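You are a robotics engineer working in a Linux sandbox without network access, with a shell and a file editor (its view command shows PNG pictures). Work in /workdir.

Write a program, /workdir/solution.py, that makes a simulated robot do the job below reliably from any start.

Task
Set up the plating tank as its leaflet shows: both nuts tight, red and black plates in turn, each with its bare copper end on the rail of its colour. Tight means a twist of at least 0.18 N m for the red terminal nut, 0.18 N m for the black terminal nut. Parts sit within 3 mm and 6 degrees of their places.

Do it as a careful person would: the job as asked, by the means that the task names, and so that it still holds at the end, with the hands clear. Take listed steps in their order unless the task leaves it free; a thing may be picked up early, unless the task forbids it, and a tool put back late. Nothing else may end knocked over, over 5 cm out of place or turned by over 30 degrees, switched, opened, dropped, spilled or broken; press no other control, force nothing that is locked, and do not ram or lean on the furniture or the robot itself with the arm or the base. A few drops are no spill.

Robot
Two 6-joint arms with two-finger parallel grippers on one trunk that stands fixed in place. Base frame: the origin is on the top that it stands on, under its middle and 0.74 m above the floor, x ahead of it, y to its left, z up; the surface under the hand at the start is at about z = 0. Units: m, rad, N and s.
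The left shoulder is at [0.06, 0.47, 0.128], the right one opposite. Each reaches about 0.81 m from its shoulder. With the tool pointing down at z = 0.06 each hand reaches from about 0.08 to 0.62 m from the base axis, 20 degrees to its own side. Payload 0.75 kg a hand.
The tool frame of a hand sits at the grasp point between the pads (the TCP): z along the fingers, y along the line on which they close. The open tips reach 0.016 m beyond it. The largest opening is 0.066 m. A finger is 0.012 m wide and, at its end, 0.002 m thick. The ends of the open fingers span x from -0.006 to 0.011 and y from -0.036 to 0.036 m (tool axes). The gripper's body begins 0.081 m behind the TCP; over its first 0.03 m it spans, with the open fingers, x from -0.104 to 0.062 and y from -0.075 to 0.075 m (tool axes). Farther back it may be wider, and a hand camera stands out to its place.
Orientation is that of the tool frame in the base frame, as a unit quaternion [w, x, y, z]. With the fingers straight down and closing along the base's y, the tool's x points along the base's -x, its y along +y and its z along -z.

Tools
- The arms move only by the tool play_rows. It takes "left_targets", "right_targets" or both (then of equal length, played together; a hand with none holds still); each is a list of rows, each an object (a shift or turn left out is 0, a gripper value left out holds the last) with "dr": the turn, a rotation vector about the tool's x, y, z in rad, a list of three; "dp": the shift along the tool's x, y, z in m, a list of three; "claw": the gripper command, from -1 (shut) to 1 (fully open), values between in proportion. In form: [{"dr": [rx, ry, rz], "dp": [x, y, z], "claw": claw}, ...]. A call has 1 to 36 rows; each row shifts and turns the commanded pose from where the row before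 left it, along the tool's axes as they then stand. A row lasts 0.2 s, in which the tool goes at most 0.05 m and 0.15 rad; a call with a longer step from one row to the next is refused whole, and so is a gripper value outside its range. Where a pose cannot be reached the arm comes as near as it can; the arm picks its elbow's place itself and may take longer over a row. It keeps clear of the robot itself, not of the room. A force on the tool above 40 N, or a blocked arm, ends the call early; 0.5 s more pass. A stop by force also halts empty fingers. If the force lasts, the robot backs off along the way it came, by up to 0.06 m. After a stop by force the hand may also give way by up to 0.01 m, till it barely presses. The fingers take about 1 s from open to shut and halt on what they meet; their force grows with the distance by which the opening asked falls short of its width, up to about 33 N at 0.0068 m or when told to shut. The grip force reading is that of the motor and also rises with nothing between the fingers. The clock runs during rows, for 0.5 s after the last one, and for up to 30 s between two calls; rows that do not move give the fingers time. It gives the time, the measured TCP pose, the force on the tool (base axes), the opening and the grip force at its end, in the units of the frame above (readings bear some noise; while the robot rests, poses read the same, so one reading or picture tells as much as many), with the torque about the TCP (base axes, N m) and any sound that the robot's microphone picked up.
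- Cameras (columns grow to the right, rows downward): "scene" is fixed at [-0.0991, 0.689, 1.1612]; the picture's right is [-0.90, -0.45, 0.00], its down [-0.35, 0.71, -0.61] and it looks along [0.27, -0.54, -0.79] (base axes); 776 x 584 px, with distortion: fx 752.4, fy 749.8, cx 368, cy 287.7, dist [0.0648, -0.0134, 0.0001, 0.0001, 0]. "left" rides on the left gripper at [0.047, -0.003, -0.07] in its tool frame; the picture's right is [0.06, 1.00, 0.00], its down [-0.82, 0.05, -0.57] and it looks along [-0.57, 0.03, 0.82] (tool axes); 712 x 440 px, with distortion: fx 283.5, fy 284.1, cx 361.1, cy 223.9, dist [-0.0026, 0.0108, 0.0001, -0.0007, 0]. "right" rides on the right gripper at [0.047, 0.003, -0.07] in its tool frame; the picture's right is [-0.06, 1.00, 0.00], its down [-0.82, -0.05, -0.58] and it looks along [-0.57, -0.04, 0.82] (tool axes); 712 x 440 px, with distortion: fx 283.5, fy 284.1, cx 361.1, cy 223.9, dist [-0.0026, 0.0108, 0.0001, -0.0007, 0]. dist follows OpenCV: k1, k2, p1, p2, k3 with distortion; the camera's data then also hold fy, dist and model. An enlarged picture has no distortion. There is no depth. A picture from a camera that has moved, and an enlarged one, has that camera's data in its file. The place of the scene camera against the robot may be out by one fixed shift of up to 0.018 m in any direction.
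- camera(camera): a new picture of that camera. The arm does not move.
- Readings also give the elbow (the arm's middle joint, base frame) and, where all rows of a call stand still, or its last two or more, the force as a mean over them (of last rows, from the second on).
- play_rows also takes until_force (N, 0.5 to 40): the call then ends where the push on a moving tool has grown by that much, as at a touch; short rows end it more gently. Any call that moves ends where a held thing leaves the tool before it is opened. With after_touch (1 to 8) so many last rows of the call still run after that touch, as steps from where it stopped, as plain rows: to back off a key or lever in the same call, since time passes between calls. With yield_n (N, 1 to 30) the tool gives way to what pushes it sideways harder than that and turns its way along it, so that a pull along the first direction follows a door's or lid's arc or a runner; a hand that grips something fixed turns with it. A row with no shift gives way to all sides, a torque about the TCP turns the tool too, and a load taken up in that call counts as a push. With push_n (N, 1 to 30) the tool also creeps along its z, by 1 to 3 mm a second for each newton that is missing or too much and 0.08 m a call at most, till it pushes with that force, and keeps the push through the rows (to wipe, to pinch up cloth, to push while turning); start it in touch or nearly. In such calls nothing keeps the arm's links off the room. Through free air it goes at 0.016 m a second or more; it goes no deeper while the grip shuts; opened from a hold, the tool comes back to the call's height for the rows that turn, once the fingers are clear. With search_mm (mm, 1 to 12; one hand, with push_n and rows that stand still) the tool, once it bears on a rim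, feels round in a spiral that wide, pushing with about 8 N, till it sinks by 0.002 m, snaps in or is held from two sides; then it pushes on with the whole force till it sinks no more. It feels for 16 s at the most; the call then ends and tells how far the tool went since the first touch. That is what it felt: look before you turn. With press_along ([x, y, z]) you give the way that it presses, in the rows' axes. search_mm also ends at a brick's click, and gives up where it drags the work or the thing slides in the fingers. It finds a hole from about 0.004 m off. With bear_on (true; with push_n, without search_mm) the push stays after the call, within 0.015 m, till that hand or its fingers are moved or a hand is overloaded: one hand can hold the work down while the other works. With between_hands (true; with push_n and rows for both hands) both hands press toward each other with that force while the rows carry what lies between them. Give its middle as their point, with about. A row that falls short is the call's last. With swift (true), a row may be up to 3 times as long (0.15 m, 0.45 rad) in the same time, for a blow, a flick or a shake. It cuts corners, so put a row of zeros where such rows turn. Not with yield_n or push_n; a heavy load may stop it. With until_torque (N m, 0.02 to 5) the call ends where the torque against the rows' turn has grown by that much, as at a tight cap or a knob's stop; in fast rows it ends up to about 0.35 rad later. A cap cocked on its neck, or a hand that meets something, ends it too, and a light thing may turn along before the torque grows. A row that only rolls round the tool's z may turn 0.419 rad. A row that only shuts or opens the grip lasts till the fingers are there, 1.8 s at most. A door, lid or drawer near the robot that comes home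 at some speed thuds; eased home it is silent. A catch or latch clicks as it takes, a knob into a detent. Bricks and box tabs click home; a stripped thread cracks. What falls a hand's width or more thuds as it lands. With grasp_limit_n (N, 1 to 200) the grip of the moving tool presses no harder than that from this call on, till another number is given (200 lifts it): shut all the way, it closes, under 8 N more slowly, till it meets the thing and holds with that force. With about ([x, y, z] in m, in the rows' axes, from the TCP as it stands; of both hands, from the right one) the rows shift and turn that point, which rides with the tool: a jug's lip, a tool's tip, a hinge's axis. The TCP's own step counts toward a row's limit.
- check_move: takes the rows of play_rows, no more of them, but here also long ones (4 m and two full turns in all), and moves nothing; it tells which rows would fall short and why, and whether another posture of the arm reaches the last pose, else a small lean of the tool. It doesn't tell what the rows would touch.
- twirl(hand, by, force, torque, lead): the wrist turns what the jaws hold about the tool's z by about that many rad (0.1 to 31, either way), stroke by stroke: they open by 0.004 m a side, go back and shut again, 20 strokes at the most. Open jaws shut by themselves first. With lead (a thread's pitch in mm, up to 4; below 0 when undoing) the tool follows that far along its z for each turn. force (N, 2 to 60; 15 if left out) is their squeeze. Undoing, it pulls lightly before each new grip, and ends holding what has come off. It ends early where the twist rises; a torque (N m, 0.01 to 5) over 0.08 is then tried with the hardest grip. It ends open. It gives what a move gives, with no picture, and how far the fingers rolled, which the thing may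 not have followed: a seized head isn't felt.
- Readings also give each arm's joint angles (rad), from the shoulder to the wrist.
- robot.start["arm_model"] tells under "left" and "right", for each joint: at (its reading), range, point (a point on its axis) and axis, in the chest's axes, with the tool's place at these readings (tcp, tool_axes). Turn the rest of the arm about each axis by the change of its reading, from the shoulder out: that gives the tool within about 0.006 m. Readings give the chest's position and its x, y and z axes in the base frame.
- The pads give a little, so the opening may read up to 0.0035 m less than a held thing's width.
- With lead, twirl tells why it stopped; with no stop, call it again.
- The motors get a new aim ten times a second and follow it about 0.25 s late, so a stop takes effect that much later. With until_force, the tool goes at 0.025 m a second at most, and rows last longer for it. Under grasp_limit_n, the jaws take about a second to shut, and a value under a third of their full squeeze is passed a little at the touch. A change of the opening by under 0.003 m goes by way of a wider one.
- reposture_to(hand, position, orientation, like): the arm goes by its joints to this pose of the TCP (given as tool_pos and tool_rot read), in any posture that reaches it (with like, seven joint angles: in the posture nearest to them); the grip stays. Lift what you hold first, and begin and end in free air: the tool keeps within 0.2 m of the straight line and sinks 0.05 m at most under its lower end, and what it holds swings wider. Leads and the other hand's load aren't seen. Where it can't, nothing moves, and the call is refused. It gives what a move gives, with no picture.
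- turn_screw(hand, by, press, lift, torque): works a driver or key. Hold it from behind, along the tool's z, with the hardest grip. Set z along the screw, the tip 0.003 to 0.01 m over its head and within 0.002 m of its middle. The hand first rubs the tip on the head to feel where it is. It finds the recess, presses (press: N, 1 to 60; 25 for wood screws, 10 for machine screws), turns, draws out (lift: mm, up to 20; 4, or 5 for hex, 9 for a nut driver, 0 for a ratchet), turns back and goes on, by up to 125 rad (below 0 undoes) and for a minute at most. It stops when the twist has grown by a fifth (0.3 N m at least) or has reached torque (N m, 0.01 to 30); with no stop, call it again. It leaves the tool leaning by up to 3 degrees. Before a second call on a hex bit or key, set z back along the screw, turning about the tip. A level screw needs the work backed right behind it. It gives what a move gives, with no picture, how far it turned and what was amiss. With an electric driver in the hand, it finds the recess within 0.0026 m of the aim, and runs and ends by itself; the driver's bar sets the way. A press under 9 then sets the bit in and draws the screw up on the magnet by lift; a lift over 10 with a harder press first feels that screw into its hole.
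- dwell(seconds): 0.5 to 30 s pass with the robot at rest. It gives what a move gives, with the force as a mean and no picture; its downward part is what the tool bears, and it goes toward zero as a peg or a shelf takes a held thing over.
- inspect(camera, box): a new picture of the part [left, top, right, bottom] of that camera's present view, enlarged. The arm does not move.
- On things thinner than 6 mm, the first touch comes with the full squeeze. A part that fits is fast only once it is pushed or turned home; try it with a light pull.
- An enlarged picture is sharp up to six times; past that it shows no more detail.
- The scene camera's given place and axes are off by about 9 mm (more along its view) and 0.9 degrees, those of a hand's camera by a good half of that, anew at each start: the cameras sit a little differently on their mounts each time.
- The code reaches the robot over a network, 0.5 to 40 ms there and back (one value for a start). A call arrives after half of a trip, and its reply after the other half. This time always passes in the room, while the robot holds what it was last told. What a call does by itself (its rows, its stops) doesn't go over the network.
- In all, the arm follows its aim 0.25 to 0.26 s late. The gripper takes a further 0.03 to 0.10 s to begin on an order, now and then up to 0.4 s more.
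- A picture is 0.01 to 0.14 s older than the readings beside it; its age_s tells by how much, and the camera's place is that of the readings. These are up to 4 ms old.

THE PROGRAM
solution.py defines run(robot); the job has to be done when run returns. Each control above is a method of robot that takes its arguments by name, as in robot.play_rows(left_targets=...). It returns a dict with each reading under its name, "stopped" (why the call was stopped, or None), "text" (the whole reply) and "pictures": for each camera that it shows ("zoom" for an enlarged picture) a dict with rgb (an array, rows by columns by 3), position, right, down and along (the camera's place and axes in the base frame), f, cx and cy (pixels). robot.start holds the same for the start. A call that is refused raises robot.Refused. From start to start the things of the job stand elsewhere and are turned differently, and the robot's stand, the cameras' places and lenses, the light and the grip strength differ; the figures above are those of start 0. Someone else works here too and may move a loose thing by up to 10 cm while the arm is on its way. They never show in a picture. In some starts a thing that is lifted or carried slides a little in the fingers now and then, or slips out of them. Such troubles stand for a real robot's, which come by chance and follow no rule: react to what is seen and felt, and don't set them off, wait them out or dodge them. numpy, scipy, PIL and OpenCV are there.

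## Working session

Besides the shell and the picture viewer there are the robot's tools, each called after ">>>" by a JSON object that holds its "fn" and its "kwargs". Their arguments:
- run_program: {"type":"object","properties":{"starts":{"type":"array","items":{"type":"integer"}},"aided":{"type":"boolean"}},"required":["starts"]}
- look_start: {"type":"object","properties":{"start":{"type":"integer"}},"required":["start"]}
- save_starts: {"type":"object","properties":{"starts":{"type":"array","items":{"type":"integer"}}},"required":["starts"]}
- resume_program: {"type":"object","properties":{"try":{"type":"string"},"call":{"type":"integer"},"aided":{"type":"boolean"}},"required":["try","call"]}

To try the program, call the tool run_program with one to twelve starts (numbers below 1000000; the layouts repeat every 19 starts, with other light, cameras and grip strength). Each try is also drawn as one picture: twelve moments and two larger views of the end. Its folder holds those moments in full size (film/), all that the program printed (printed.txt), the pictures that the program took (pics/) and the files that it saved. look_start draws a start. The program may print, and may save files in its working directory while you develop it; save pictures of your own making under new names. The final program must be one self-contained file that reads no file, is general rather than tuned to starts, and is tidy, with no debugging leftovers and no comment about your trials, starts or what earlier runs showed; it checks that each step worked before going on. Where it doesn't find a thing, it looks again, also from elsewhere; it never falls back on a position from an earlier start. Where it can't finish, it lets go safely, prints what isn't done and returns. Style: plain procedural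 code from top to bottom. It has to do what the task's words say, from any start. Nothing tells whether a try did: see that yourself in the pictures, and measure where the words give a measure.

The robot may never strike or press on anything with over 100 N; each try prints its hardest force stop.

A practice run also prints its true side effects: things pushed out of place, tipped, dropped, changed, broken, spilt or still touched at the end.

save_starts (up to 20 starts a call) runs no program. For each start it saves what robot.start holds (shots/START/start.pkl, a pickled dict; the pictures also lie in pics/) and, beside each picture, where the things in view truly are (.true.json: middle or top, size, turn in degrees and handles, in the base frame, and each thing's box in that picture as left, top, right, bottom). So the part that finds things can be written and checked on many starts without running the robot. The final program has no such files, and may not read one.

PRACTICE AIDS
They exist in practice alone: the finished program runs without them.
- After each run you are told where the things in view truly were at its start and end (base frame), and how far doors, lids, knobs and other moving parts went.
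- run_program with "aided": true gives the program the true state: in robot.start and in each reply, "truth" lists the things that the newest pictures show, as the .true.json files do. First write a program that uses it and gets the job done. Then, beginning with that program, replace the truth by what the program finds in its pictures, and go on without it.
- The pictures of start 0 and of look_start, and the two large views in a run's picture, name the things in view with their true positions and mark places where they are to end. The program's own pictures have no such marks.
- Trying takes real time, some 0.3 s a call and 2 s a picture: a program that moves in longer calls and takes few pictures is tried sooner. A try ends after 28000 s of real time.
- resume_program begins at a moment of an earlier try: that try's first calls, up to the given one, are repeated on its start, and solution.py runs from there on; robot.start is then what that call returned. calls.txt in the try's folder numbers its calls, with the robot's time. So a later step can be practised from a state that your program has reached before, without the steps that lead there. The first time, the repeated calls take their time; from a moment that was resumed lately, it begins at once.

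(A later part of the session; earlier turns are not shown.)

>>> {"fn": "run_program", "kwargs": {"starts": [257,263,268,269,270,271,272,273,274,275,276,277]}}

```text
start 257: the program ran to its end; ended at 1669 s after 1301 calls; force stops 0; side effects: none; picture: runs/050_start257/film.png
truly, at the start (base frame, m): plating tank middle [0.3, -0.058, 0.054], turned -160.0 degrees; air sparger middle [0.319, 0.217, 0.069], turned 0.0 degrees; red bus rail middle [0.392, 0.328, 0.023], turned 173.0 degrees; black bus rail middle [0.33, 0.391, 0.007], turned 176.0 degrees; anode plate middle [0.318, -0.244, 0.062], turned -89.0 degrees; cathode plate middle [0.32, -0.372, 0.062], turned -89.0 degrees; anode plate middle [0.318, -0.276, 0.062], turned -89.0 degrees; cathode plate middle [0.321, -0.404, 0.062], turned -89.0 degrees; anode plate middle [0.319, -0.308, 0.062], turned -89.0 degrees; cathode plate middle [0.321, -0.436, 0.062], turned -89.0 degrees; anode plate middle [0.319, -0.34, 0.062], turned -89.0 degrees; immersion heater middle [0.395, 0.145, 0.053], turned -90.0 degrees; stem thermometer middle [0.34, 0.145, 0.053], turned -90.0 degrees; reference probe middle [0.29, 0.145, 0.053], turned -90.0 degrees; red terminal nut middle [0.473, 0.038, 0.009], turned -89.0 degrees; black terminal nut middle [0.171, 0.103, 0.009], turned -15.0 degrees
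truly, at the end (base frame, m): plating tank middle [0.3, -0.059, 0.054], turned -160.0 degrees; air sparger middle [0.301, -0.059, 0.077], turned -160.0 degrees; red bus rail middle [0.318, -0.106, 0.103], turned 20.0 degrees; black bus rail middle [0.283, -0.012, 0.103], turned -160.0 degrees; anode plate middle [0.367, -0.033, 0.081], turned -160.0 degrees; cathode plate middle [0.256, -0.075, 0.081], turned 20.0 degrees; anode plate middle [0.277, -0.066, 0.081], turned -160.0 degrees; cathode plate middle [0.345, -0.043, 0.081], turned 20.0 degrees; anode plate middle [0.233, -0.084, 0.081], turned -160.0 degrees; cathode plate middle [0.3, -0.059, 0.081], turned 20.0 degrees; anode plate middle [0.323, -0.051, 0.081], turned -160.0 degrees; immersion heater middle [0.4, -0.023, 0.081], turned -143.0 degrees; stem thermometer middle [0.194, -0.08, 0.081], turned -146.0 degrees; reference probe middle [0.206, -0.113, 0.081], turned 111.0 degrees; red terminal nut middle [0.22, -0.142, 0.109], turned -52.0 degrees; black terminal nut middle [0.185, -0.048, 0.109], turned 124.0 degrees
The tank is set up.

start 263: the program ran to its end; ended at 1651 s after 1292 calls; force stops 0; side effects: none; picture: runs/050_start263/film.png
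truly, at the start (base frame, m): plating tank middle [0.244, -0.101, 0.054], turned -167.0 degrees; air sparger middle [0.264, 0.213, 0.069], turned 0.0 degrees; red bus rail middle [0.358, 0.417, 0.007], turned 153.0 degrees; black bus rail middle [0.3, 0.283, 0.023], turned 0.0 degrees; anode plate middle [0.27, -0.234, 0.062], turned -88.0 degrees; cathode plate middle [0.274, -0.362, 0.062], turned -88.0 degrees; anode plate middle [0.271, -0.266, 0.062], turned -88.0 degrees; cathode plate middle [0.276, -0.394, 0.062], turned -88.0 degrees; anode plate middle [0.272, -0.298, 0.062], turned -88.0 degrees; cathode plate middle [0.277, -0.426, 0.062], turned -88.0 degrees; anode plate middle [0.273, -0.33, 0.062], turned -88.0 degrees; immersion heater middle [0.34, 0.14, 0.053], turned -90.0 degrees; stem thermometer middle [0.285, 0.141, 0.053], turned -90.0 degrees; reference probe middle [0.235, 0.141, 0.053], turned -90.0 degrees; red terminal nut middle [0.345, 0.068, 0.009], turned 78.0 degrees; black terminal nut middle [0.165, 0.023, 0.009], turned -93.0 degrees
truly, at the end (base frame, m): plating tank middle [0.243, -0.104, 0.054], turned -167.0 degrees; air sparger middle [0.244, -0.104, 0.077], turned -166.0 degrees; red bus rail middle [0.255, -0.152, 0.103], turned 13.0 degrees; black bus rail middle [0.231, -0.055, 0.103], turned -167.0 degrees; anode plate middle [0.266, -0.098, 0.081], turned -167.0 degrees; cathode plate middle [0.196, -0.114, 0.081], turned 13.0 degrees; anode plate middle [0.22, -0.109, 0.081], turned -167.0 degrees; cathode plate middle [0.243, -0.103, 0.081], turned 13.0 degrees; anode plate middle [0.173, -0.119, 0.081], turned -167.0 degrees; cathode plate middle [0.29, -0.093, 0.081], turned 13.0 degrees; anode plate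 middle [0.313, -0.087, 0.081], turned -167.0 degrees; immersion heater middle [0.347, -0.079, 0.081], turned -150.0 degrees; stem thermometer middle [0.135, -0.112, 0.081], turned 0.0 degrees; reference probe middle [0.143, -0.146, 0.081], turned 137.0 degrees; red terminal nut middle [0.154, -0.176, 0.109], turned 45.0 degrees; black terminal nut middle [0.13, -0.079, 0.109], turned -158.0 degrees
The tank is set up.

start 268: the program ran to its end; ended at 1878 s after 1332 calls; force stops 0; side effects: none; picture: runs/050_start268/film.png
truly, at the start (base frame, m): plating tank middle [0.363, 0.009, 0.054], turned -14.0 degrees; air sparger middle [0.314, 0.302, 0.069], turned -1.0 degrees; red bus rail middle [0.305, 0.499, 0.007], turned 8.0 degrees; black bus rail middle [0.35, 0.372, 0.023], turned -1.0 degrees; anode plate middle [0.309, -0.141, 0.062], turned -94.0 degrees; cathode plate middle [0.299, -0.268, 0.062], turned -94.0 degrees; anode plate middle [0.306, -0.172, 0.062], turned -94.0 degrees; cathode plate middle [0.296, -0.3, 0.062], turned -94.0 degrees; anode plate middle [0.304, -0.204, 0.062], turned -94.0 degrees; cathode plate middle [0.294, -0.332, 0.062], turned -94.0 degrees; anode plate middle [0.301, -0.236, 0.062], turned -94.0 degrees; immersion heater middle [0.389, 0.229, 0.053], turned -91.0 degrees; stem thermometer middle [0.334, 0.23, 0.053], turned -91.0 degrees; reference probe middle [0.284, 0.23, 0.053], turned -91.0 degrees; red terminal nut middle [0.471, 0.333, 0.017], turned 71.0 degrees; black terminal nut middle [0.54, 0.335, 0.009], turned 145.0 degrees
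truly, at the end (base frame, m): plating tank middle [0.361, 0.008, 0.054], turned -14.0 degrees; air sparger middle [0.36, 0.008, 0.077], turned -14.0 degrees; red bus rail middle [0.373, 0.057, 0.103], turned 166.0 degrees; black bus rail middle [0.349, -0.04, 0.103], turned 166.0 degrees; anode plate middle [0.431, -0.009, 0.081], turned -14.0 degrees; cathode plate middle [0.315, 0.021, 0.081], turned 166.0 degrees; anode plate middle [0.338, 0.015, 0.081], turned -14.0 degrees; cathode plate middle [0.407, -0.003, 0.081], turned 166.0 degrees; anode plate middle [0.291, 0.026, 0.081], turned -14.0 degrees; cathode plate middle [0.361, 0.008, 0.081], turned 166.0 degrees; anode plate middle [0.385, 0.003, 0.081], turned -14.0 degrees; immersion heater middle [0.258, 0.034, 0.081], turned -103.0 degrees; stem thermometer middle [0.46, -0.036, 0.081], turned -12.0 degrees; reference probe middle [0.47, -0.001, 0.081], turned -26.0 degrees; red terminal nut middle [0.474, 0.031, 0.109], turned 38.0 degrees; black terminal nut middle [0.45, -0.066, 0.109], turned -17.0 degrees
The tank is set up.

start 269: the program ran to its end; ended at 1868 s after 1320 calls; force stops 0; side effects: none; picture: runs/050_start269/film.png
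truly, at the start (base frame, m): plating tank middle [0.238, -0.023, 0.054], turned -16.0 degrees; air sparger middle [0.219, 0.267, 0.069], turned 0.0 degrees; red bus rail middle [0.255, 0.383, 0.023], turned 0.0 degrees; black bus rail middle [0.304, 0.416, 0.007], turned -3.0 degrees; anode plate middle [0.208, -0.188, 0.062], turned -107.0 degrees; cathode plate middle [0.172, -0.311, 0.062], turned -107.0 degrees; anode plate middle [0.199, -0.219, 0.062], turned -107.0 degrees; cathode plate middle [0.162, -0.342, 0.062], turned -107.0 degrees; anode plate middle [0.19, -0.25, 0.062], turned -107.0 degrees; cathode plate middle [0.153, -0.372, 0.062], turned -107.0 degrees; anode plate middle [0.181, -0.28, 0.062], turned -107.0 degrees; immersion heater middle [0.295, 0.195, 0.053], turned -90.0 degrees; stem thermometer middle [0.24, 0.195, 0.053], turned -90.0 degrees; reference probe middle [0.19, 0.195, 0.053], turned -90.0 degrees; red terminal nut middle [0.339, 0.109, 0.009], turned -162.0 degrees; black terminal nut middle [0.127, 0.109, 0.009], turned -74.0 degrees
truly, at the end (base frame, m): plating tank middle [0.244, -0.017, 0.054], turned -18.0 degrees; air sparger middle [0.243, -0.018, 0.077], turned -17.0 degrees; red bus rail middle [0.259, 0.031, 0.103], turned -18.0 degrees; black bus rail middle [0.229, -0.065, 0.103], turned 162.0 degrees; anode plate middle [0.175, 0.004, 0.081], turned -18.0 degrees; cathode plate middle [0.289, -0.032, 0.081], turned 162.0 degrees; anode plate middle [0.221, -0.01, 0.081], turned -17.0 degrees; cathode plate middle [0.198, -0.003, 0.081], turned 162.0 degrees; anode plate middle [0.313, -0.038, 0.081], turned -18.0 degrees; cathode plate middle [0.244, -0.017, 0.081], turned 162.0 degrees; anode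 plate middle [0.267, -0.025, 0.081], turned -18.0 degrees; immersion heater middle [0.142, 0.016, 0.081], turned -86.0 degrees; stem thermometer middle [0.34, -0.066, 0.081], turned 11.0 degrees; reference probe middle [0.351, -0.031, 0.081], turned 96.0 degrees; red terminal nut middle [0.358, -0.001, 0.109], turned 125.0 degrees; black terminal nut middle [0.328, -0.096, 0.109], turned -96.0 degrees
Trouble: the black nut has slid in the fingers.
Trouble: a pose is out of the left arm's reach.
Trouble: the red plate 1 has slid in the fingers.
The tank is set up.

start 270: the program ran to its end; ended at 1638 s after 1315 calls; force stops 0; side effects: none; picture: runs/050_start270/film.png
truly, at the start (base frame, m): plating tank middle [0.328, 0.19, 0.054], turned 17.0 degrees; air sparger middle [0.31, 0.411, 0.069], turned 2.0 degrees; red bus rail middle [0.459, 0.508, 0.017], turned 176.0 degrees; black bus rail middle [0.287, 0.597, 0.007], turned -176.0 degrees; anode plate middle [0.27, -0.043, 0.062], turned -94.0 degrees; cathode plate middle [0.261, -0.17, 0.062], turned -94.0 degrees; anode plate middle [0.268, -0.075, 0.062], turned -94.0 degrees; cathode plate middle [0.259, -0.202, 0.062], turned -94.0 degrees; anode plate middle [0.266, -0.107, 0.062], turned -94.0 degrees; cathode plate middle [0.256, -0.234, 0.062], turned -94.0 degrees; anode plate middle [0.263, -0.139, 0.062], turned -94.0 degrees; immersion heater middle [0.389, 0.342, 0.053], turned -88.0 degrees; stem thermometer middle [0.334, 0.34, 0.053], turned -88.0 degrees; reference probe middle [0.284, 0.338, 0.053], turned -88.0 degrees; red terminal nut middle [0.227, 0.488, 0.017], turned -166.0 degrees; black terminal nut middle [0.542, 0.452, 0.009], turned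 57.0 degrees
truly, at the end (base frame, m): plating tank middle [0.327, 0.193, 0.054], turned 19.0 degrees; air sparger middle [0.326, 0.194, 0.077], turned 19.0 degrees; red bus rail middle [0.311, 0.241, 0.103], turned 19.0 degrees; black bus rail middle [0.343, 0.147, 0.103], turned 19.0 degrees; anode plate middle [0.305, 0.185, 0.081], turned 19.0 degrees; cathode plate middle [0.327, 0.194, 0.081], turned -161.0 degrees; anode plate middle [0.396, 0.216, 0.081], turned 19.0 degrees; cathode plate middle [0.282, 0.177, 0.081], turned -161.0 degrees; anode plate middle [0.259, 0.169, 0.081], turned 19.0 degrees; cathode plate middle [0.373, 0.209, 0.081], turned -161.0 degrees; anode plate middle [0.351, 0.201, 0.081], turned 19.0 degrees; immersion heater middle [0.226, 0.159, 0.081], turned 51.0 degrees; stem thermometer middle [0.434, 0.211, 0.081], turned 50.0 degrees; reference probe middle [0.422, 0.245, 0.081], turned -115.0 degrees; red terminal nut middle [0.409, 0.274, 0.109], turned -51.0 degrees; black terminal nut middle [0.442, 0.18, 0.109], turned -3.0 degrees
Trouble: the black nut has not caught the thread.
Trouble: the red plate 1 has slid in the fingers.
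The tank is set up.

start 271: the program ran to its end; ended at 1803 s after 1382 calls; force stops 0; side effects: none; picture: runs/050_start271/film.png
truly, at the start (base frame, m): plating tank middle [0.19, 0.135, 0.054], turned 168.0 degrees; air sparger middle [0.315, 0.421, 0.069], turned 6.0 degrees; red bus rail middle [0.274, 0.581, 0.012], turned -142.0 degrees; black bus rail middle [0.343, 0.494, 0.023], turned 6.0 degrees; anode plate middle [0.337, -0.017, 0.062], turned -101.0 degrees; cathode plate middle [0.311, -0.142, 0.062], turned -101.0 degrees; anode plate middle [0.33, -0.048, 0.062], turned -101.0 degrees; cathode plate middle [0.305, -0.174, 0.062], turned -101.0 degrees; anode plate middle [0.324, -0.08, 0.062], turned -101.0 degrees; cathode plate middle [0.299, -0.205, 0.062], turned -101.0 degrees; anode plate middle [0.318, -0.111, 0.062], turned -101.0 degrees; immersion heater middle [0.398, 0.357, 0.053], turned -84.0 degrees; stem thermometer middle [0.343, 0.351, 0.053], turned -84.0 degrees; reference probe middle [0.293, 0.346, 0.053], turned -84.0 degrees; red terminal nut middle [0.407, 0.104, 0.009], turned 164.0 degrees; black terminal nut middle [0.409, 0.192, 0.009], turned 142.0 degrees
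truly, at the end (base frame, m): plating tank middle [0.19, 0.141, 0.054], turned 165.0 degrees; air sparger middle [0.19, 0.141, 0.077], turned 165.0 degrees; red bus rail middle [0.177, 0.092, 0.103], turned -15.0 degrees; black bus rail middle [0.203, 0.19, 0.103], turned 165.0 degrees; anode plate middle [0.26, 0.123, 0.081], turned 165.0 degrees; cathode plate middle [0.19, 0.14, 0.081], turned -15.0 degrees; anode plate middle [0.12, 0.159, 0.081], turned 165.0 degrees; cathode plate middle [0.144, 0.153, 0.081], turned -15.0 degrees; anode plate middle [0.213, 0.135, 0.081], turned 165.0 degrees; cathode plate middle [0.236, 0.128, 0.081], turned -15.0 degrees; anode plate middle [0.167, 0.147, 0.081], turned 165.0 degrees; immersion heater middle [0.293, 0.113, 0.081], turned 64.0 degrees; stem thermometer middle [0.092, 0.186, 0.081], turned -159.0 degrees; reference probe middle [0.083, 0.152, 0.081], turned -175.0 degrees; red terminal nut middle [0.077, 0.12, 0.109], turned 171.0 degrees; black terminal nut middle [0.103, 0.216, 0.109], turned -121.0 degrees
Trouble: the sparger is not where it was.
The tank is set up.

start 272: the program ran to its end; ended at 1724 s after 1297 calls; force stops 0; side effects: none; picture: runs/050_start272/film.png
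truly, at the start (base frame, m): plating tank middle [0.263, -0.034, 0.054], turned -179.0 degrees; air sparger middle [0.318, 0.284, 0.069], turned 1.0 degrees; red bus rail middle [0.366, 0.477, 0.007], turned 163.0 degrees; black bus rail middle [0.353, 0.355, 0.023], turned 1.0 degrees; anode plate middle [0.272, -0.19, 0.062], turned -76.0 degrees; cathode plate middle [0.303, -0.314, 0.062], turned -76.0 degrees; anode plate middle [0.28, -0.221, 0.062], turned -76.0 degrees; cathode plate middle [0.311, -0.345, 0.062], turned -76.0 degrees; anode plate middle [0.288, -0.252, 0.062], turned -76.0 degrees; cathode plate middle [0.319, -0.376, 0.062], turned -76.0 degrees; anode plate middle [0.295, -0.283, 0.062], turned -76.0 degrees; immersion heater middle [0.396, 0.214, 0.053], turned -89.0 degrees; stem thermometer middle [0.341, 0.213, 0.053], turned -89.0 degrees; reference probe middle [0.291, 0.212, 0.053], turned -89.0 degrees; red terminal nut middle [0.464, 0.208, 0.017], turned 0.0 degrees; black terminal nut middle [0.512, 0.382, 0.013], turned -89.0 degrees
truly, at the end (base frame, m): plating tank middle [0.263, -0.033, 0.054], turned -180.0 degrees; air sparger middle [0.264, -0.032, 0.077], turned -180.0 degrees; red bus rail middle [0.264, -0.082, 0.103], turned -180.0 degrees; black bus rail middle [0.264, 0.017, 0.103], turned -180.0 degrees; anode plate middle [0.239, -0.032, 0.081], turned -180.0 degrees; cathode plate middle [0.311, -0.033, 0.081], turned 0.0 degrees; anode plate middle [0.336, -0.032, 0.081], turned -180.0 degrees; cathode plate middle [0.216, -0.032, 0.081], turned 0.0 degrees; anode plate middle [0.192, -0.033, 0.081], turned -180.0 degrees; cathode plate middle [0.264, -0.032, 0.081], turned 0.0 degrees; anode plate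 middle [0.288, -0.034, 0.081], turned -180.0 degrees; immersion heater middle [0.371, -0.032, 0.081], turned 58.0 degrees; stem thermometer middle [0.157, -0.016, 0.081], turned 178.0 degrees; reference probe middle [0.157, -0.052, 0.081], turned -151.0 degrees; red terminal nut middle [0.16, -0.083, 0.109], turned -166.0 degrees; black terminal nut middle [0.159, 0.017, 0.109], turned 29.0 degrees
Trouble: the red nut has not caught the thread.
The tank is set up.

start 273: the program ran to its end; ended at 1848 s after 1400 calls; force stops 1, the hardest at 40 N; side effects: none; picture: runs/050_start273/film.png
truly, at the start (base frame, m): plating tank middle [0.3, -0.104, 0.054], turned -88.0 degrees; air sparger middle [0.319, 0.167, 0.069], turned 0.0 degrees; red bus rail middle [0.441, 0.316, 0.012], turned 10.0 degrees; black bus rail middle [0.447, 0.108, 0.015], turned 97.0 degrees; anode plate middle [0.326, -0.284, 0.062], turned -89.0 degrees; cathode plate middle [0.328, -0.412, 0.062], turned -89.0 degrees; anode plate middle [0.326, -0.316, 0.062], turned -89.0 degrees; cathode plate middle [0.329, -0.444, 0.062], turned -89.0 degrees; anode plate middle [0.327, -0.348, 0.062], turned -89.0 degrees; cathode plate middle [0.329, -0.476, 0.062], turned -89.0 degrees; anode plate middle [0.328, -0.38, 0.062], turned -89.0 degrees; immersion heater middle [0.395, 0.095, 0.053], turned -90.0 degrees; stem thermometer middle [0.34, 0.095, 0.053], turned -90.0 degrees; reference probe middle [0.29, 0.095, 0.053], turned -90.0 degrees; red terminal nut middle [0.514, 0.254, 0.009], turned -169.0 degrees; black terminal nut middle [0.446, -0.117, 0.009], turned 48.0 degrees
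truly, at the end (base frame, m): plating tank middle [0.297, -0.106, 0.054], turned -90.0 degrees; air sparger middle [0.296, -0.105, 0.077], turned -90.0 degrees; red bus rail middle [0.347, -0.105, 0.103], turned 90.0 degrees; black bus rail middle [0.247, -0.107, 0.103], turned 90.0 degrees; anode plate middle [0.297, -0.034, 0.081], turned -89.0 degrees; cathode plate middle [0.298, -0.154, 0.081], turned 91.0 degrees; anode plate middle [0.298, -0.178, 0.081], turned -89.0 degrees; cathode plate middle [0.297, -0.058, 0.081], turned 91.0 degrees; anode plate middle [0.298, -0.13, 0.081], turned -89.0 degrees; cathode plate middle [0.297, -0.106, 0.081], turned 90.0 degrees; anode plate middle [0.297, -0.082, 0.081], turned -90.0 degrees; immersion heater middle [0.297, 0.001, 0.081], turned -59.0 degrees; stem thermometer middle [0.28, -0.213, 0.081], turned 30.0 degrees; reference probe middle [0.316, -0.213, 0.081], turned 33.0 degrees; red terminal nut middle [0.347, -0.21, 0.109], turned -48.0 degrees; black terminal nut middle [0.247, -0.211, 0.109], turned -163.0 degrees
Trouble: the red rail is not where it was.
Trouble: the right arm was stopped (stopped in row 2 (right hand): the force on the tool passed its limit at 40 N (the readings are from after the stop); the commanded pose is now the measured one).
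The tank is set up.

start 274: the program ran to its end; ended at 1828 s after 1387 calls; force stops 0; side effects: none; picture: runs/050_start274/film.png
truly, at the start (base frame, m): plating tank middle [0.225, 0.013, 0.054], turned -9.0 degrees; air sparger middle [0.27, 0.266, 0.069], turned -2.0 degrees; red bus rail middle [0.344, 0.451, 0.007], turned -6.0 degrees; black bus rail middle [0.233, 0.341, 0.021], turned 5.0 degrees; anode plate middle [0.244, -0.187, 0.062], turned -78.0 degrees; cathode plate middle [0.271, -0.312, 0.062], turned -78.0 degrees; anode plate middle [0.251, -0.218, 0.062], turned -78.0 degrees; cathode plate middle [0.277, -0.343, 0.062], turned -78.0 degrees; anode plate middle [0.258, -0.249, 0.062], turned -78.0 degrees; cathode plate middle [0.284, -0.375, 0.062], turned -78.0 degrees; anode plate middle [0.264, -0.281, 0.062], turned -78.0 degrees; immersion heater middle [0.343, 0.191, 0.053], turned -92.0 degrees; stem thermometer middle [0.288, 0.193, 0.053], turned -92.0 degrees; reference probe middle [0.239, 0.196, 0.053], turned -92.0 degrees; red terminal nut middle [0.433, 0.348, 0.017], turned -134.0 degrees; black terminal nut middle [0.19, 0.164, 0.011], turned 66.0 degrees
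truly, at the end (base frame, m): plating tank middle [0.226, 0.019, 0.054], turned -7.0 degrees; air sparger middle [0.226, 0.02, 0.077], turned -6.0 degrees; red bus rail middle [0.233, 0.069, 0.103], turned 173.0 degrees; black bus rail middle [0.221, -0.031, 0.103], turned 173.0 degrees; anode plate middle [0.155, 0.026, 0.081], turned -7.0 degrees; cathode plate middle [0.275, 0.013, 0.081], turned 173.0 degrees; anode plate middle [0.203, 0.021, 0.081], turned -7.0 degrees; cathode plate middle [0.179, 0.024, 0.081], turned 173.0 degrees; anode plate middle [0.299, 0.01, 0.081], turned -7.0 degrees; cathode plate middle [0.227, 0.018, 0.081], turned 173.0 degrees; anode plate middle [0.251, 0.016, 0.081], turned -7.0 degrees; immersion heater middle [0.12, 0.031, 0.081], turned 27.0 degrees; stem thermometer middle [0.331, -0.011, 0.081], turned -38.0 degrees; reference probe middle [0.335, 0.025, 0.081], turned -83.0 degrees; red terminal nut middle [0.335, 0.057, 0.109], turned -152.0 degrees; black terminal nut middle [0.324, -0.042, 0.109], turned 120.0 degrees
The tank is set up.

start 275: the program ran to its end; ended at 1717 s after 1308 calls; force stops 1, the hardest at 40 N; side effects: none; picture: runs/050_start275/film.png
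truly, at the start (base frame, m): plating tank middle [0.362, 0.05, 0.054], turned 105.0 degrees; air sparger middle [0.319, 0.317, 0.069], turned 0.0 degrees; red bus rail middle [0.381, 0.492, 0.007], turned 11.0 degrees; black bus rail middle [0.388, 0.409, 0.023], turned 164.0 degrees; anode plate middle [0.239, -0.14, 0.062], turned -85.0 degrees; cathode plate middle [0.251, -0.268, 0.062], turned -85.0 degrees; anode plate middle [0.242, -0.172, 0.062], turned -85.0 degrees; cathode plate middle [0.254, -0.3, 0.062], turned -85.0 degrees; anode plate middle [0.245, -0.204, 0.062], turned -85.0 degrees; cathode plate middle [0.257, -0.331, 0.062], turned -85.0 degrees; anode plate middle [0.248, -0.236, 0.062], turned -85.0 degrees; immersion heater middle [0.395, 0.245, 0.053], turned -90.0 degrees; stem thermometer middle [0.34, 0.245, 0.053], turned -90.0 degrees; reference probe middle [0.29, 0.245, 0.053], turned -90.0 degrees; red terminal nut middle [0.492, 0.068, 0.009], turned 36.0 degrees; black terminal nut middle [0.213, 0.157, 0.009], turned 29.0 degrees
truly, at the end (base frame, m): plating tank middle [0.359, 0.052, 0.054], turned 106.0 degrees; air sparger middle [0.359, 0.051, 0.077], turned 106.0 degrees; red bus rail middle [0.312, 0.039, 0.103], turned -74.0 degrees; black bus rail middle [0.407, 0.066, 0.103], turned -74.0 degrees; anode plate middle [0.368, 0.03, 0.081], turned 106.0 degrees; cathode plate middle [0.358, 0.052, 0.081], turned -73.0 degrees; anode plate middle [0.38, -0.016, 0.081], turned 106.0 degrees; cathode plate middle [0.373, 0.007, 0.081], turned -74.0 degrees; anode plate middle [0.353, 0.076, 0.081], turned 106.0 degrees; cathode plate middle [0.347, 0.099, 0.081], turned -74.0 degrees; anode plate middle [0.34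, 0.121, 0.081], turned 106.0 degrees; immersion heater middle [0.389, -0.051, 0.081], turned 5.0 degrees; stem thermometer middle [0.347, 0.159, 0.081], turned 81.0 degrees; reference probe middle [0.312, 0.15, 0.081], turned -153.0 degrees; red terminal nut middle [0.283, 0.138, 0.109], turned 53.0 degrees; black terminal nut middle [0.379, 0.166, 0.109], turned 96.0 degrees
Trouble: the red nut is not where it was.
Trouble: the left arm was stopped (stopped in row 1 (left hand): the force on the tool passed its limit at 40 N (the readings are from after the stop); the commanded pose is now the measured one).
Trouble: the red plate 4 has slid in the fingers.
The tank is set up.

start 276: the program ran to its end; ended at 1843 s after 1368 calls; force stops 0; side effects: none; picture: runs/050_start276/film.png
truly, at the start (base frame, m): plating tank middle [0.3, -0.059, 0.054], turned -160.0 degrees; air sparger middle [0.319, 0.217, 0.069], turned 0.0 degrees; red bus rail middle [0.392, 0.328, 0.023], turned 173.0 degrees; black bus rail middle [0.33, 0.391, 0.007], turned 176.0 degrees; anode plate middle [0.318, -0.244, 0.062], turned -89.0 degrees; cathode plate middle [0.32, -0.372, 0.062], turned -89.0 degrees; anode plate middle [0.318, -0.276, 0.062], turned -89.0 degrees; cathode plate middle [0.321, -0.404, 0.062], turned -89.0 degrees; anode plate middle [0.319, -0.308, 0.062], turned -89.0 degrees; cathode plate middle [0.321, -0.436, 0.062], turned -89.0 degrees; anode plate middle [0.319, -0.34, 0.062], turned -89.0 degrees; immersion heater middle [0.395, 0.145, 0.053], turned -90.0 degrees; stem thermometer middle [0.34, 0.145, 0.053], turned -90.0 degrees; reference probe middle [0.29, 0.145, 0.053], turned -90.0 degrees; red terminal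 nut middle [0.473, 0.038, 0.009], turned -89.0 degrees; black terminal nut middle [0.171, 0.103, 0.009], turned -15.0 degrees
truly, at the end (base frame, m): plating tank middle [0.299, -0.059, 0.054], turned -160.0 degrees; air sparger middle [0.301, -0.06, 0.077], turned -160.0 degrees; red bus rail middle [0.316, -0.107, 0.103], turned 20.0 degrees; black bus rail middle [0.282, -0.013, 0.103], turned 20.0 degrees; anode plate middle [0.367, -0.035, 0.081], turned -160.0 degrees; cathode plate middle [0.344, -0.044, 0.081], turned 20.0 degrees; anode plate middle [0.277, -0.068, 0.081], turned -160.0 degrees; cathode plate middle [0.299, -0.061, 0.081], turned 20.0 degrees; anode plate middle [0.231, -0.083, 0.081], turned -160.0 degrees; cathode plate middle [0.254, -0.075, 0.081], turned 20.0 degrees; anode plate middle [0.322, -0.051, 0.081], turned -160.0 degrees; immersion heater middle [0.399, -0.024, 0.081], turned -140.0 degrees; stem thermometer middle [0.192, -0.079, 0.081], turned -11.0 degrees; reference probe middle [0.204, -0.113, 0.081], turned 143.0 degrees; red terminal nut middle [0.218, -0.142, 0.109], turned 25.0 degrees; black terminal nut middle [0.184, -0.047, 0.109], turned 52.0 degrees
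Trouble: the red rail has slipped out of the fingers.
Trouble: the red plate 1 has slid in the fingers.
Trouble: the red plate 2 has slid in the fingers.
Trouble: the black plate 3 has slid in the fingers.
The tank is set up.

start 277: the program ran to its end; ended at 1908 s after 1500 calls; force stops 0; side effects: none; picture: runs/050_start277/film.png
truly, at the start (base frame, m): plating tank middle [0.244, 0.0, 0.054], turned -82.0 degrees; air sparger middle [0.265, 0.27, 0.069], turned -1.0 degrees; red bus rail middle [0.317, 0.483, 0.011], turned 81.0 degrees; black bus rail middle [0.431, 0.335, 0.017], turned 0.0 degrees; anode plate middle [0.272, -0.184, 0.062], turned -100.0 degrees; cathode plate middle [0.25, -0.31, 0.062], turned -100.0 degrees; anode plate middle [0.267, -0.216, 0.062], turned -100.0 degrees; cathode plate middle [0.245, -0.342, 0.062], turned -100.0 degrees; anode plate middle [0.261, -0.247, 0.062], turned -100.0 degrees; cathode plate middle [0.239, -0.373, 0.062], turned -100.0 degrees; anode plate middle [0.256, -0.279, 0.062], turned -100.0 degrees; immersion heater middle [0.34, 0.196, 0.053], turned -91.0 degrees; stem thermometer middle [0.285, 0.197, 0.053], turned -91.0 degrees; reference probe middle [0.235, 0.198, 0.053], turned -91.0 degrees; red terminal nut middle [0.462, 0.283, 0.013], turned 89.0 degrees; black terminal nut middle [0.391, -0.141, 0.009], turned -124.0 degrees
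truly, at the end (base frame, m): plating tank middle [0.245, 0.0, 0.054], turned -81.0 degrees; air sparger middle [0.244, 0.0, 0.077], turned -81.0 degrees; red bus rail middle [0.295, 0.007, 0.103], turned 99.0 degrees; black bus rail middle [0.196, -0.008, 0.103], turned -81.0 degrees; anode plate middle [0.234, 0.07, 0.081], turned -81.0 degrees; cathode plate middle [0.253, -0.048, 0.081], turned 99.0 degrees; anode plate middle [0.242, 0.023, 0.081], turned -81.0 degrees; cathode plate middle [0.239, 0.047, 0.081], turned 99.0 degrees; anode plate middle [0.249, -0.025, 0.081], turned -81.0 degrees; cathode plate middle [0.246, -0.001, 0.081], turned 99.0 degrees; anode plate middle [0.256, -0.071, 0.081], turned -81.0 degrees; immersion heater middle [0.229, 0.105, 0.081], turned 155.0 degrees; stem thermometer middle [0.243, -0.109, 0.081], turned -6.0 degrees; reference probe middle [0.279, -0.104, 0.081], turned -174.0 degrees; red terminal nut middle [0.311, -0.096, 0.109], turned -6.0 degrees; black terminal nut middle [0.212, -0.111, 0.109], turned 88.0 degrees
The tank is set up.
```

```bash
cd /workdir; cmp solution.py final_v3.py && echo same; ls runs/050_start276; cat > t71.py <<'E'
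import numpy as np
# tank, sparger, red rail, black rail, plates as listed (a c a c a c a), heater, thermometer, probe, red nut, black nut: x y yaw
D={257:"300 -59 -160;301 -59 -160;318 -106 20;283 -12 -160;367 -33 -160;256 -75 20;277 -66 -160;345 -43 20;233 -84 -160;300 -59 20;323 -51 -160;400 -23;194 -80;206 -113;220 -142;185 -48",
263:"243 -104 -167;244 -104 -166;255 -152 13;231 -55 -167;266 -98 -167;196 -114 13;220 -109 -167;243 -103 13;173 -119 -167;290 -93 13;313 -87 -167;347 -79;135 -112;143 -146;154 -176;130 -79",
268:"361 8 -14;360 8 -14;373 57 166;349 -40 166;431 -9 -14;315 21 166;338 15 -14;407 -3 166;291 26 -14;361 8 166;385 3 -14;258 34;460 -36;470 -1;474 31;450 -66",
269:"244 -17 -18;243 -18 -17;259 31 -18;229 -65 162;175 4 -18;289 -32 162;221 -10 -17;198 -3 162;313 -38 -18;244 -17 162;267 -25 -18;142 16;340 -66;351 -31;358 -1;328 -96",
270:"327 193 19;326 194 19;311 241 19;343 147 19;305 185 19;327 194 -161;396 216 19;282 177 -161;259 169 19;373 209 -161;351 201 19;226 159;434 211;422 245;409 274;442 180",
271:"190 141 165;190 141 165;177 92 -15;203 190 165;260 123 165;190 140 -15;120 159 165;144 153 -15;213 135 165;236 128 -15;167 147 165;293 113;92 186;83 152;77 120;103 216",
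272:"263 -33 -180;264 -32 -180;264 -82 -180;264 17 -180;239 -32 -180;311 -33 0;336 -32 -180;216 -32 0;192 -33 -180;264 -32 0;288 -34 -180;371 -32;157 -16;157 -52;160 -83;159 17",
273:"297 -106 -90;296 -105 -90;347 -105 90;247 -107 90;297 -34 -89;298 -154 91;298 -178 -89;297 -58 91;298 -130 -89;297 -106 90;297 -82 -90;297 1;280 -213;316 -213;347 -210;247 -211",
274:"226 19 -7;226 20 -6;233 69 173;221 -31 173;155 26 -7;275 13 173;203 21 -7;179 24 173;299 10 -7;227 18 173;251 16 -7;120 31;331 -11;335 25;335 57;324 -42",
275:"359 52 106;359 51 106;312 39 -74;407 66 -74;368 30 106;358 52 -73;380 -16 106;373 7 -74;353 76 106;347 99 -74;340 121 106;389 -51;347 159;312 150;283 138;379 166",
276:"299 -59 -160;301 -60 -160;316 -107 20;282 -13 20;367 -35 -160;344 -44 20;277 -68 -160;299 -61 20;231 -83 -160;254 -75 20;322 -51 -160;399 -24;192 -79;204 -113;218 -142;184 -47",
277:"245 0 -81;244 0 -81;295 7 99;196 -8 -81;234 70 -81;253 -48 99;242 23 -81;239 47 99;249 -25 -81;246 -1 99;256 -71 -81;229 105;243 -109;279 -104;311 -96;212 -111"}
for s,t in D.items():
    R=[list(map(float,p.split())) for p in t.split(';')]; a=np.radians(R[0][2]); M=np.array([[np.cos(a),np.sin(a)],[-np.sin(a),np.cos(a)]])
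    L=np.array([M@(np.array(r[:2])-R[0][:2]) for r in R]); an=sorted([4,6,8,10],key=lambda i:L[i,0]); ca=sorted([5,7,9],key=lambda i:L[i,0])
    W={1:(-1,0),2:(0,50),3:(0,-50),11:(-107,0),12:(107,-18),13:(107,18),14:(104,50),15:(104,-50),**{i:(x,0) for i,x in zip(an+ca,(-72,-24,24,72,-48,0,48))}}
    e={i:np.linalg.norm(L[i]-w) for i,w in W.items()}
    turn=max(abs((R[i][2]-R[0][2]-180*(i in ca)+m/2)%m-m/2) for i in range(1,11) for m in [180 if i in (2,3) else 360])
    print(s,'worst shift %.1f mm (part %d), sparger %.1f mm, worst turn %.0f'%(max(e.values()),max(e,key=e.get),e[1],turn))
E
python t71.py; grep -n "DEBUG\|CHECKPOINT\|open(\|pickle\|import \|# DEV" solution.py; awk 'length>120' solution.py | wc -l; grep -n "def tighten" -B45 -A40 solution.py | sed -n 1,100p
```

```text
same
calls.txt
film
film.png
pics
printed.txt
solution.py
257 worst shift 1.5 mm (part 4), sparger 0.3 mm, worst turn 0
263 worst shift 1.5 mm (part 12), sparger 0.2 mm, worst turn 1
268 worst shift 1.5 mm (part 5), sparger 0.2 mm, worst turn 0
269 worst shift 2.0 mm (part 13), sparger 1.3 mm, worst turn 1
270 worst shift 1.3 mm (part 1), sparger 1.3 mm, worst turn 0
271 worst shift 1.2 mm (part 13), sparger 1.0 mm, worst turn 0
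272 worst shift 1.4 mm (part 7), sparger 1.0 mm, worst turn 0
273 worst shift 1.0 mm (part 15), sparger 1.0 mm, worst turn 1
274 worst shift 1.8 mm (part 4), sparger 1.3 mm, worst turn 1
275 worst shift 2.6 mm (part 4), sparger 0.3 mm, worst turn 1
276 worst shift 2.0 mm (part 7), sparger 1.7 mm, worst turn 0
277 worst shift 1.6 mm (part 7), sparger 1.3 mm, worst turn 0
7:from types import SimpleNamespace as Record
9:import cv2
10:import numpy as np
11:from numpy.linalg import inv, norm
12:from scipy.optimize import linear_sum_assignment
13:from scipy.spatial import ConvexHull
14:from scipy.spatial.transform import Rotation
0
1752-    covariance = world.covariance.copy()
1753-    loosen(world.tank, spread(3, 1))
1754-    seen = camera_pose(view) @ measure(view, world.tank).placed
1755-    world.covariance = covariance
1756-    return ((seen - world.tank.pose) @ nut.place)[2, 3]
1757-
1758-
1759-def thread_holds(nut, arm):
1760-    """Pulls lightly at a gripped nut and sets it down again; tells whether it stayed on its stud."""
1761-    q, level = arm.q, tool_pose(arm)[2, 3]
1762-    rise(arm, 4.5 * MM, gain=0)
1763-    risen = tool_pose(arm)[2, 3] - level
1764-    stayed = risen < 2.4 * MM or risen - stud_lift(nut, take_view(arm)) < 2.4 * MM
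1765-    follow(arm, [q], gain=0)
1766-    return stayed
1767-
1768-
1769-def turn_nut(nut, arm, grasp, path, careful):
1770-    """One stroke with the gripped nut, in short steps once it resists; tells the steps made and the twists felt.
1771-
1772-    A nut that has not caught the thread by the end of its first stroke stays in the hand.
1773-    """
1774-    path, at, twists, loose = path + arm.q - path[0], 0, [], not nut.turned
1775-    while at < len(path) - 1 and len(twists) < 7 and max(twists, default=0) < TIGHT + 0.12:
1776-        if not twists:
1777-            anchor = tool_pose(arm) @ inv(grasp.tool)
1778-        part = path[at:at + (2 if careful else 11)]
1779-        follow_stroke(arm, part)
1780-        at += len(part) - 1
1781-        felt = arm.twist - np.median(nut.idle or [arm.twist])
1782-        drift = norm((tool_pose(arm) @ inv(grasp.tool) - anchor)[:2, 3])
1783-        careful = careful or felt > 0.08 or drift > 5 * MM
1784-        (twists if careful else nut.idle).append(felt if careful else arm.twist)
1785-        if loose and (careful or at % 20 == 0 or at == len(path) - 1):
1786-            loose = not thread_holds(nut, arm)
1787-        if careful and (drift > 1.8 * MM or twists[-1] < max(twists) - 0.1):
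1788-            break
1789-    if loose:
1790-        nut.pose = tool_pose(arm) @ inv(grasp.tool)
1791-        take_hold(nut, arm, grasp)
1792-        follow_stroke(arm, path[at::-1])
1793-        raise Trouble(f'the {nut.name} has not caught the thread')
1794-    return at, twists
1795-
1796-
1797:def tighten(nut, arm, grasp):
1798-    """Turns a nut, gripped on its stud, down stroke by stroke till the wrist feels it tight."""
1799-    limit, peaks, careful = nut.turned + 70, [], bool(nut.idle)
1800-    turn, path = sweep(nut, arm, grasp, 0)
1801-    while nut.turned < limit and len(peaks) < 8:
1802-        at, twists = turn_nut(nut, arm, grasp, path, careful)
1803-        nut.turned, careful = nut.turned + max(at * NOTCH, 0.5), max(twists, default=0) > 0.08
1804-        if max(twists, default=0) > 0.125:
1805-            peaks.append(np.mean(sorted(twists)[-2:]))
1806-        grip(arm, grasp.opening)
1807-        follow(arm, [path[at]])
1808-        follow_stroke(arm, path[at::-1])
1809-        centre_on_stud(nut, max(nut_height(nut) - at * NOTCH * PITCH / (2 * np.pi), -THREAD), turn)
1810-        view = take_view(arm)
1811-        sight_still(view, world.tank)
1812-        sight_thing(view, nut, [spread(0.2, 0.2)], 0.45)
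1813-        height = nut_height(nut)
1814-        if sum(peak > TIGHT + 0.04 for peak in peaks) > 1 or (len(peaks) > 5 and max(peaks) > TIGHT + 0.01):
1815-            if max(-height, nut.turned * PITCH / (2 * np.pi)) < 0.7 * THREAD:
1816-                raise Trouble(f'the {nut.name} binds before it is down')
1817-            return
1818-        turn, path = sweep(nut, arm, grasp, height)
1819-        settle(arm, tool_pose(arm, path[0]))
1820-        shut(nut, arm, grasp)
1821-    raise Trouble(f'the {nut.name} does not come tight')
1822-
1823-
1824-# ---------------------------------------------------------------- the job
1825-
1826-# The leaflet's steps: the things whose names end so.
1827-STEPS = ['sparger', 'rail', 'nut', 'red plate', 'black plate', 'heater', 'probe', 'thermometer']
1828-# How far (mm) a part may be seen off its place; those that studs and holes locate can only be far off, or not at all.
1829-ALLOWED = {'sparger': 2, 'plate': 2.6, 'rail': 3.5, 'probe': 3.5, 'nut': 4}
1830-
1831-
1832-def check_place(thing):
1833-    """Notes a thing as set up if it is seen at its place."""
1834-    places = [raised(thing.place, -THREAD * (thing.kind == 'nut')) @ turn for turn in thing.turns]
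1835-    place = min(places, key=lambda place: norm(between(place, thing.pose)[3:]))
1836-    off = between(place, thing.pose)
1837-    shift = norm(off[:3] + np.cross(off[3:], thing.shape.corners.mean(0))) / MM
```

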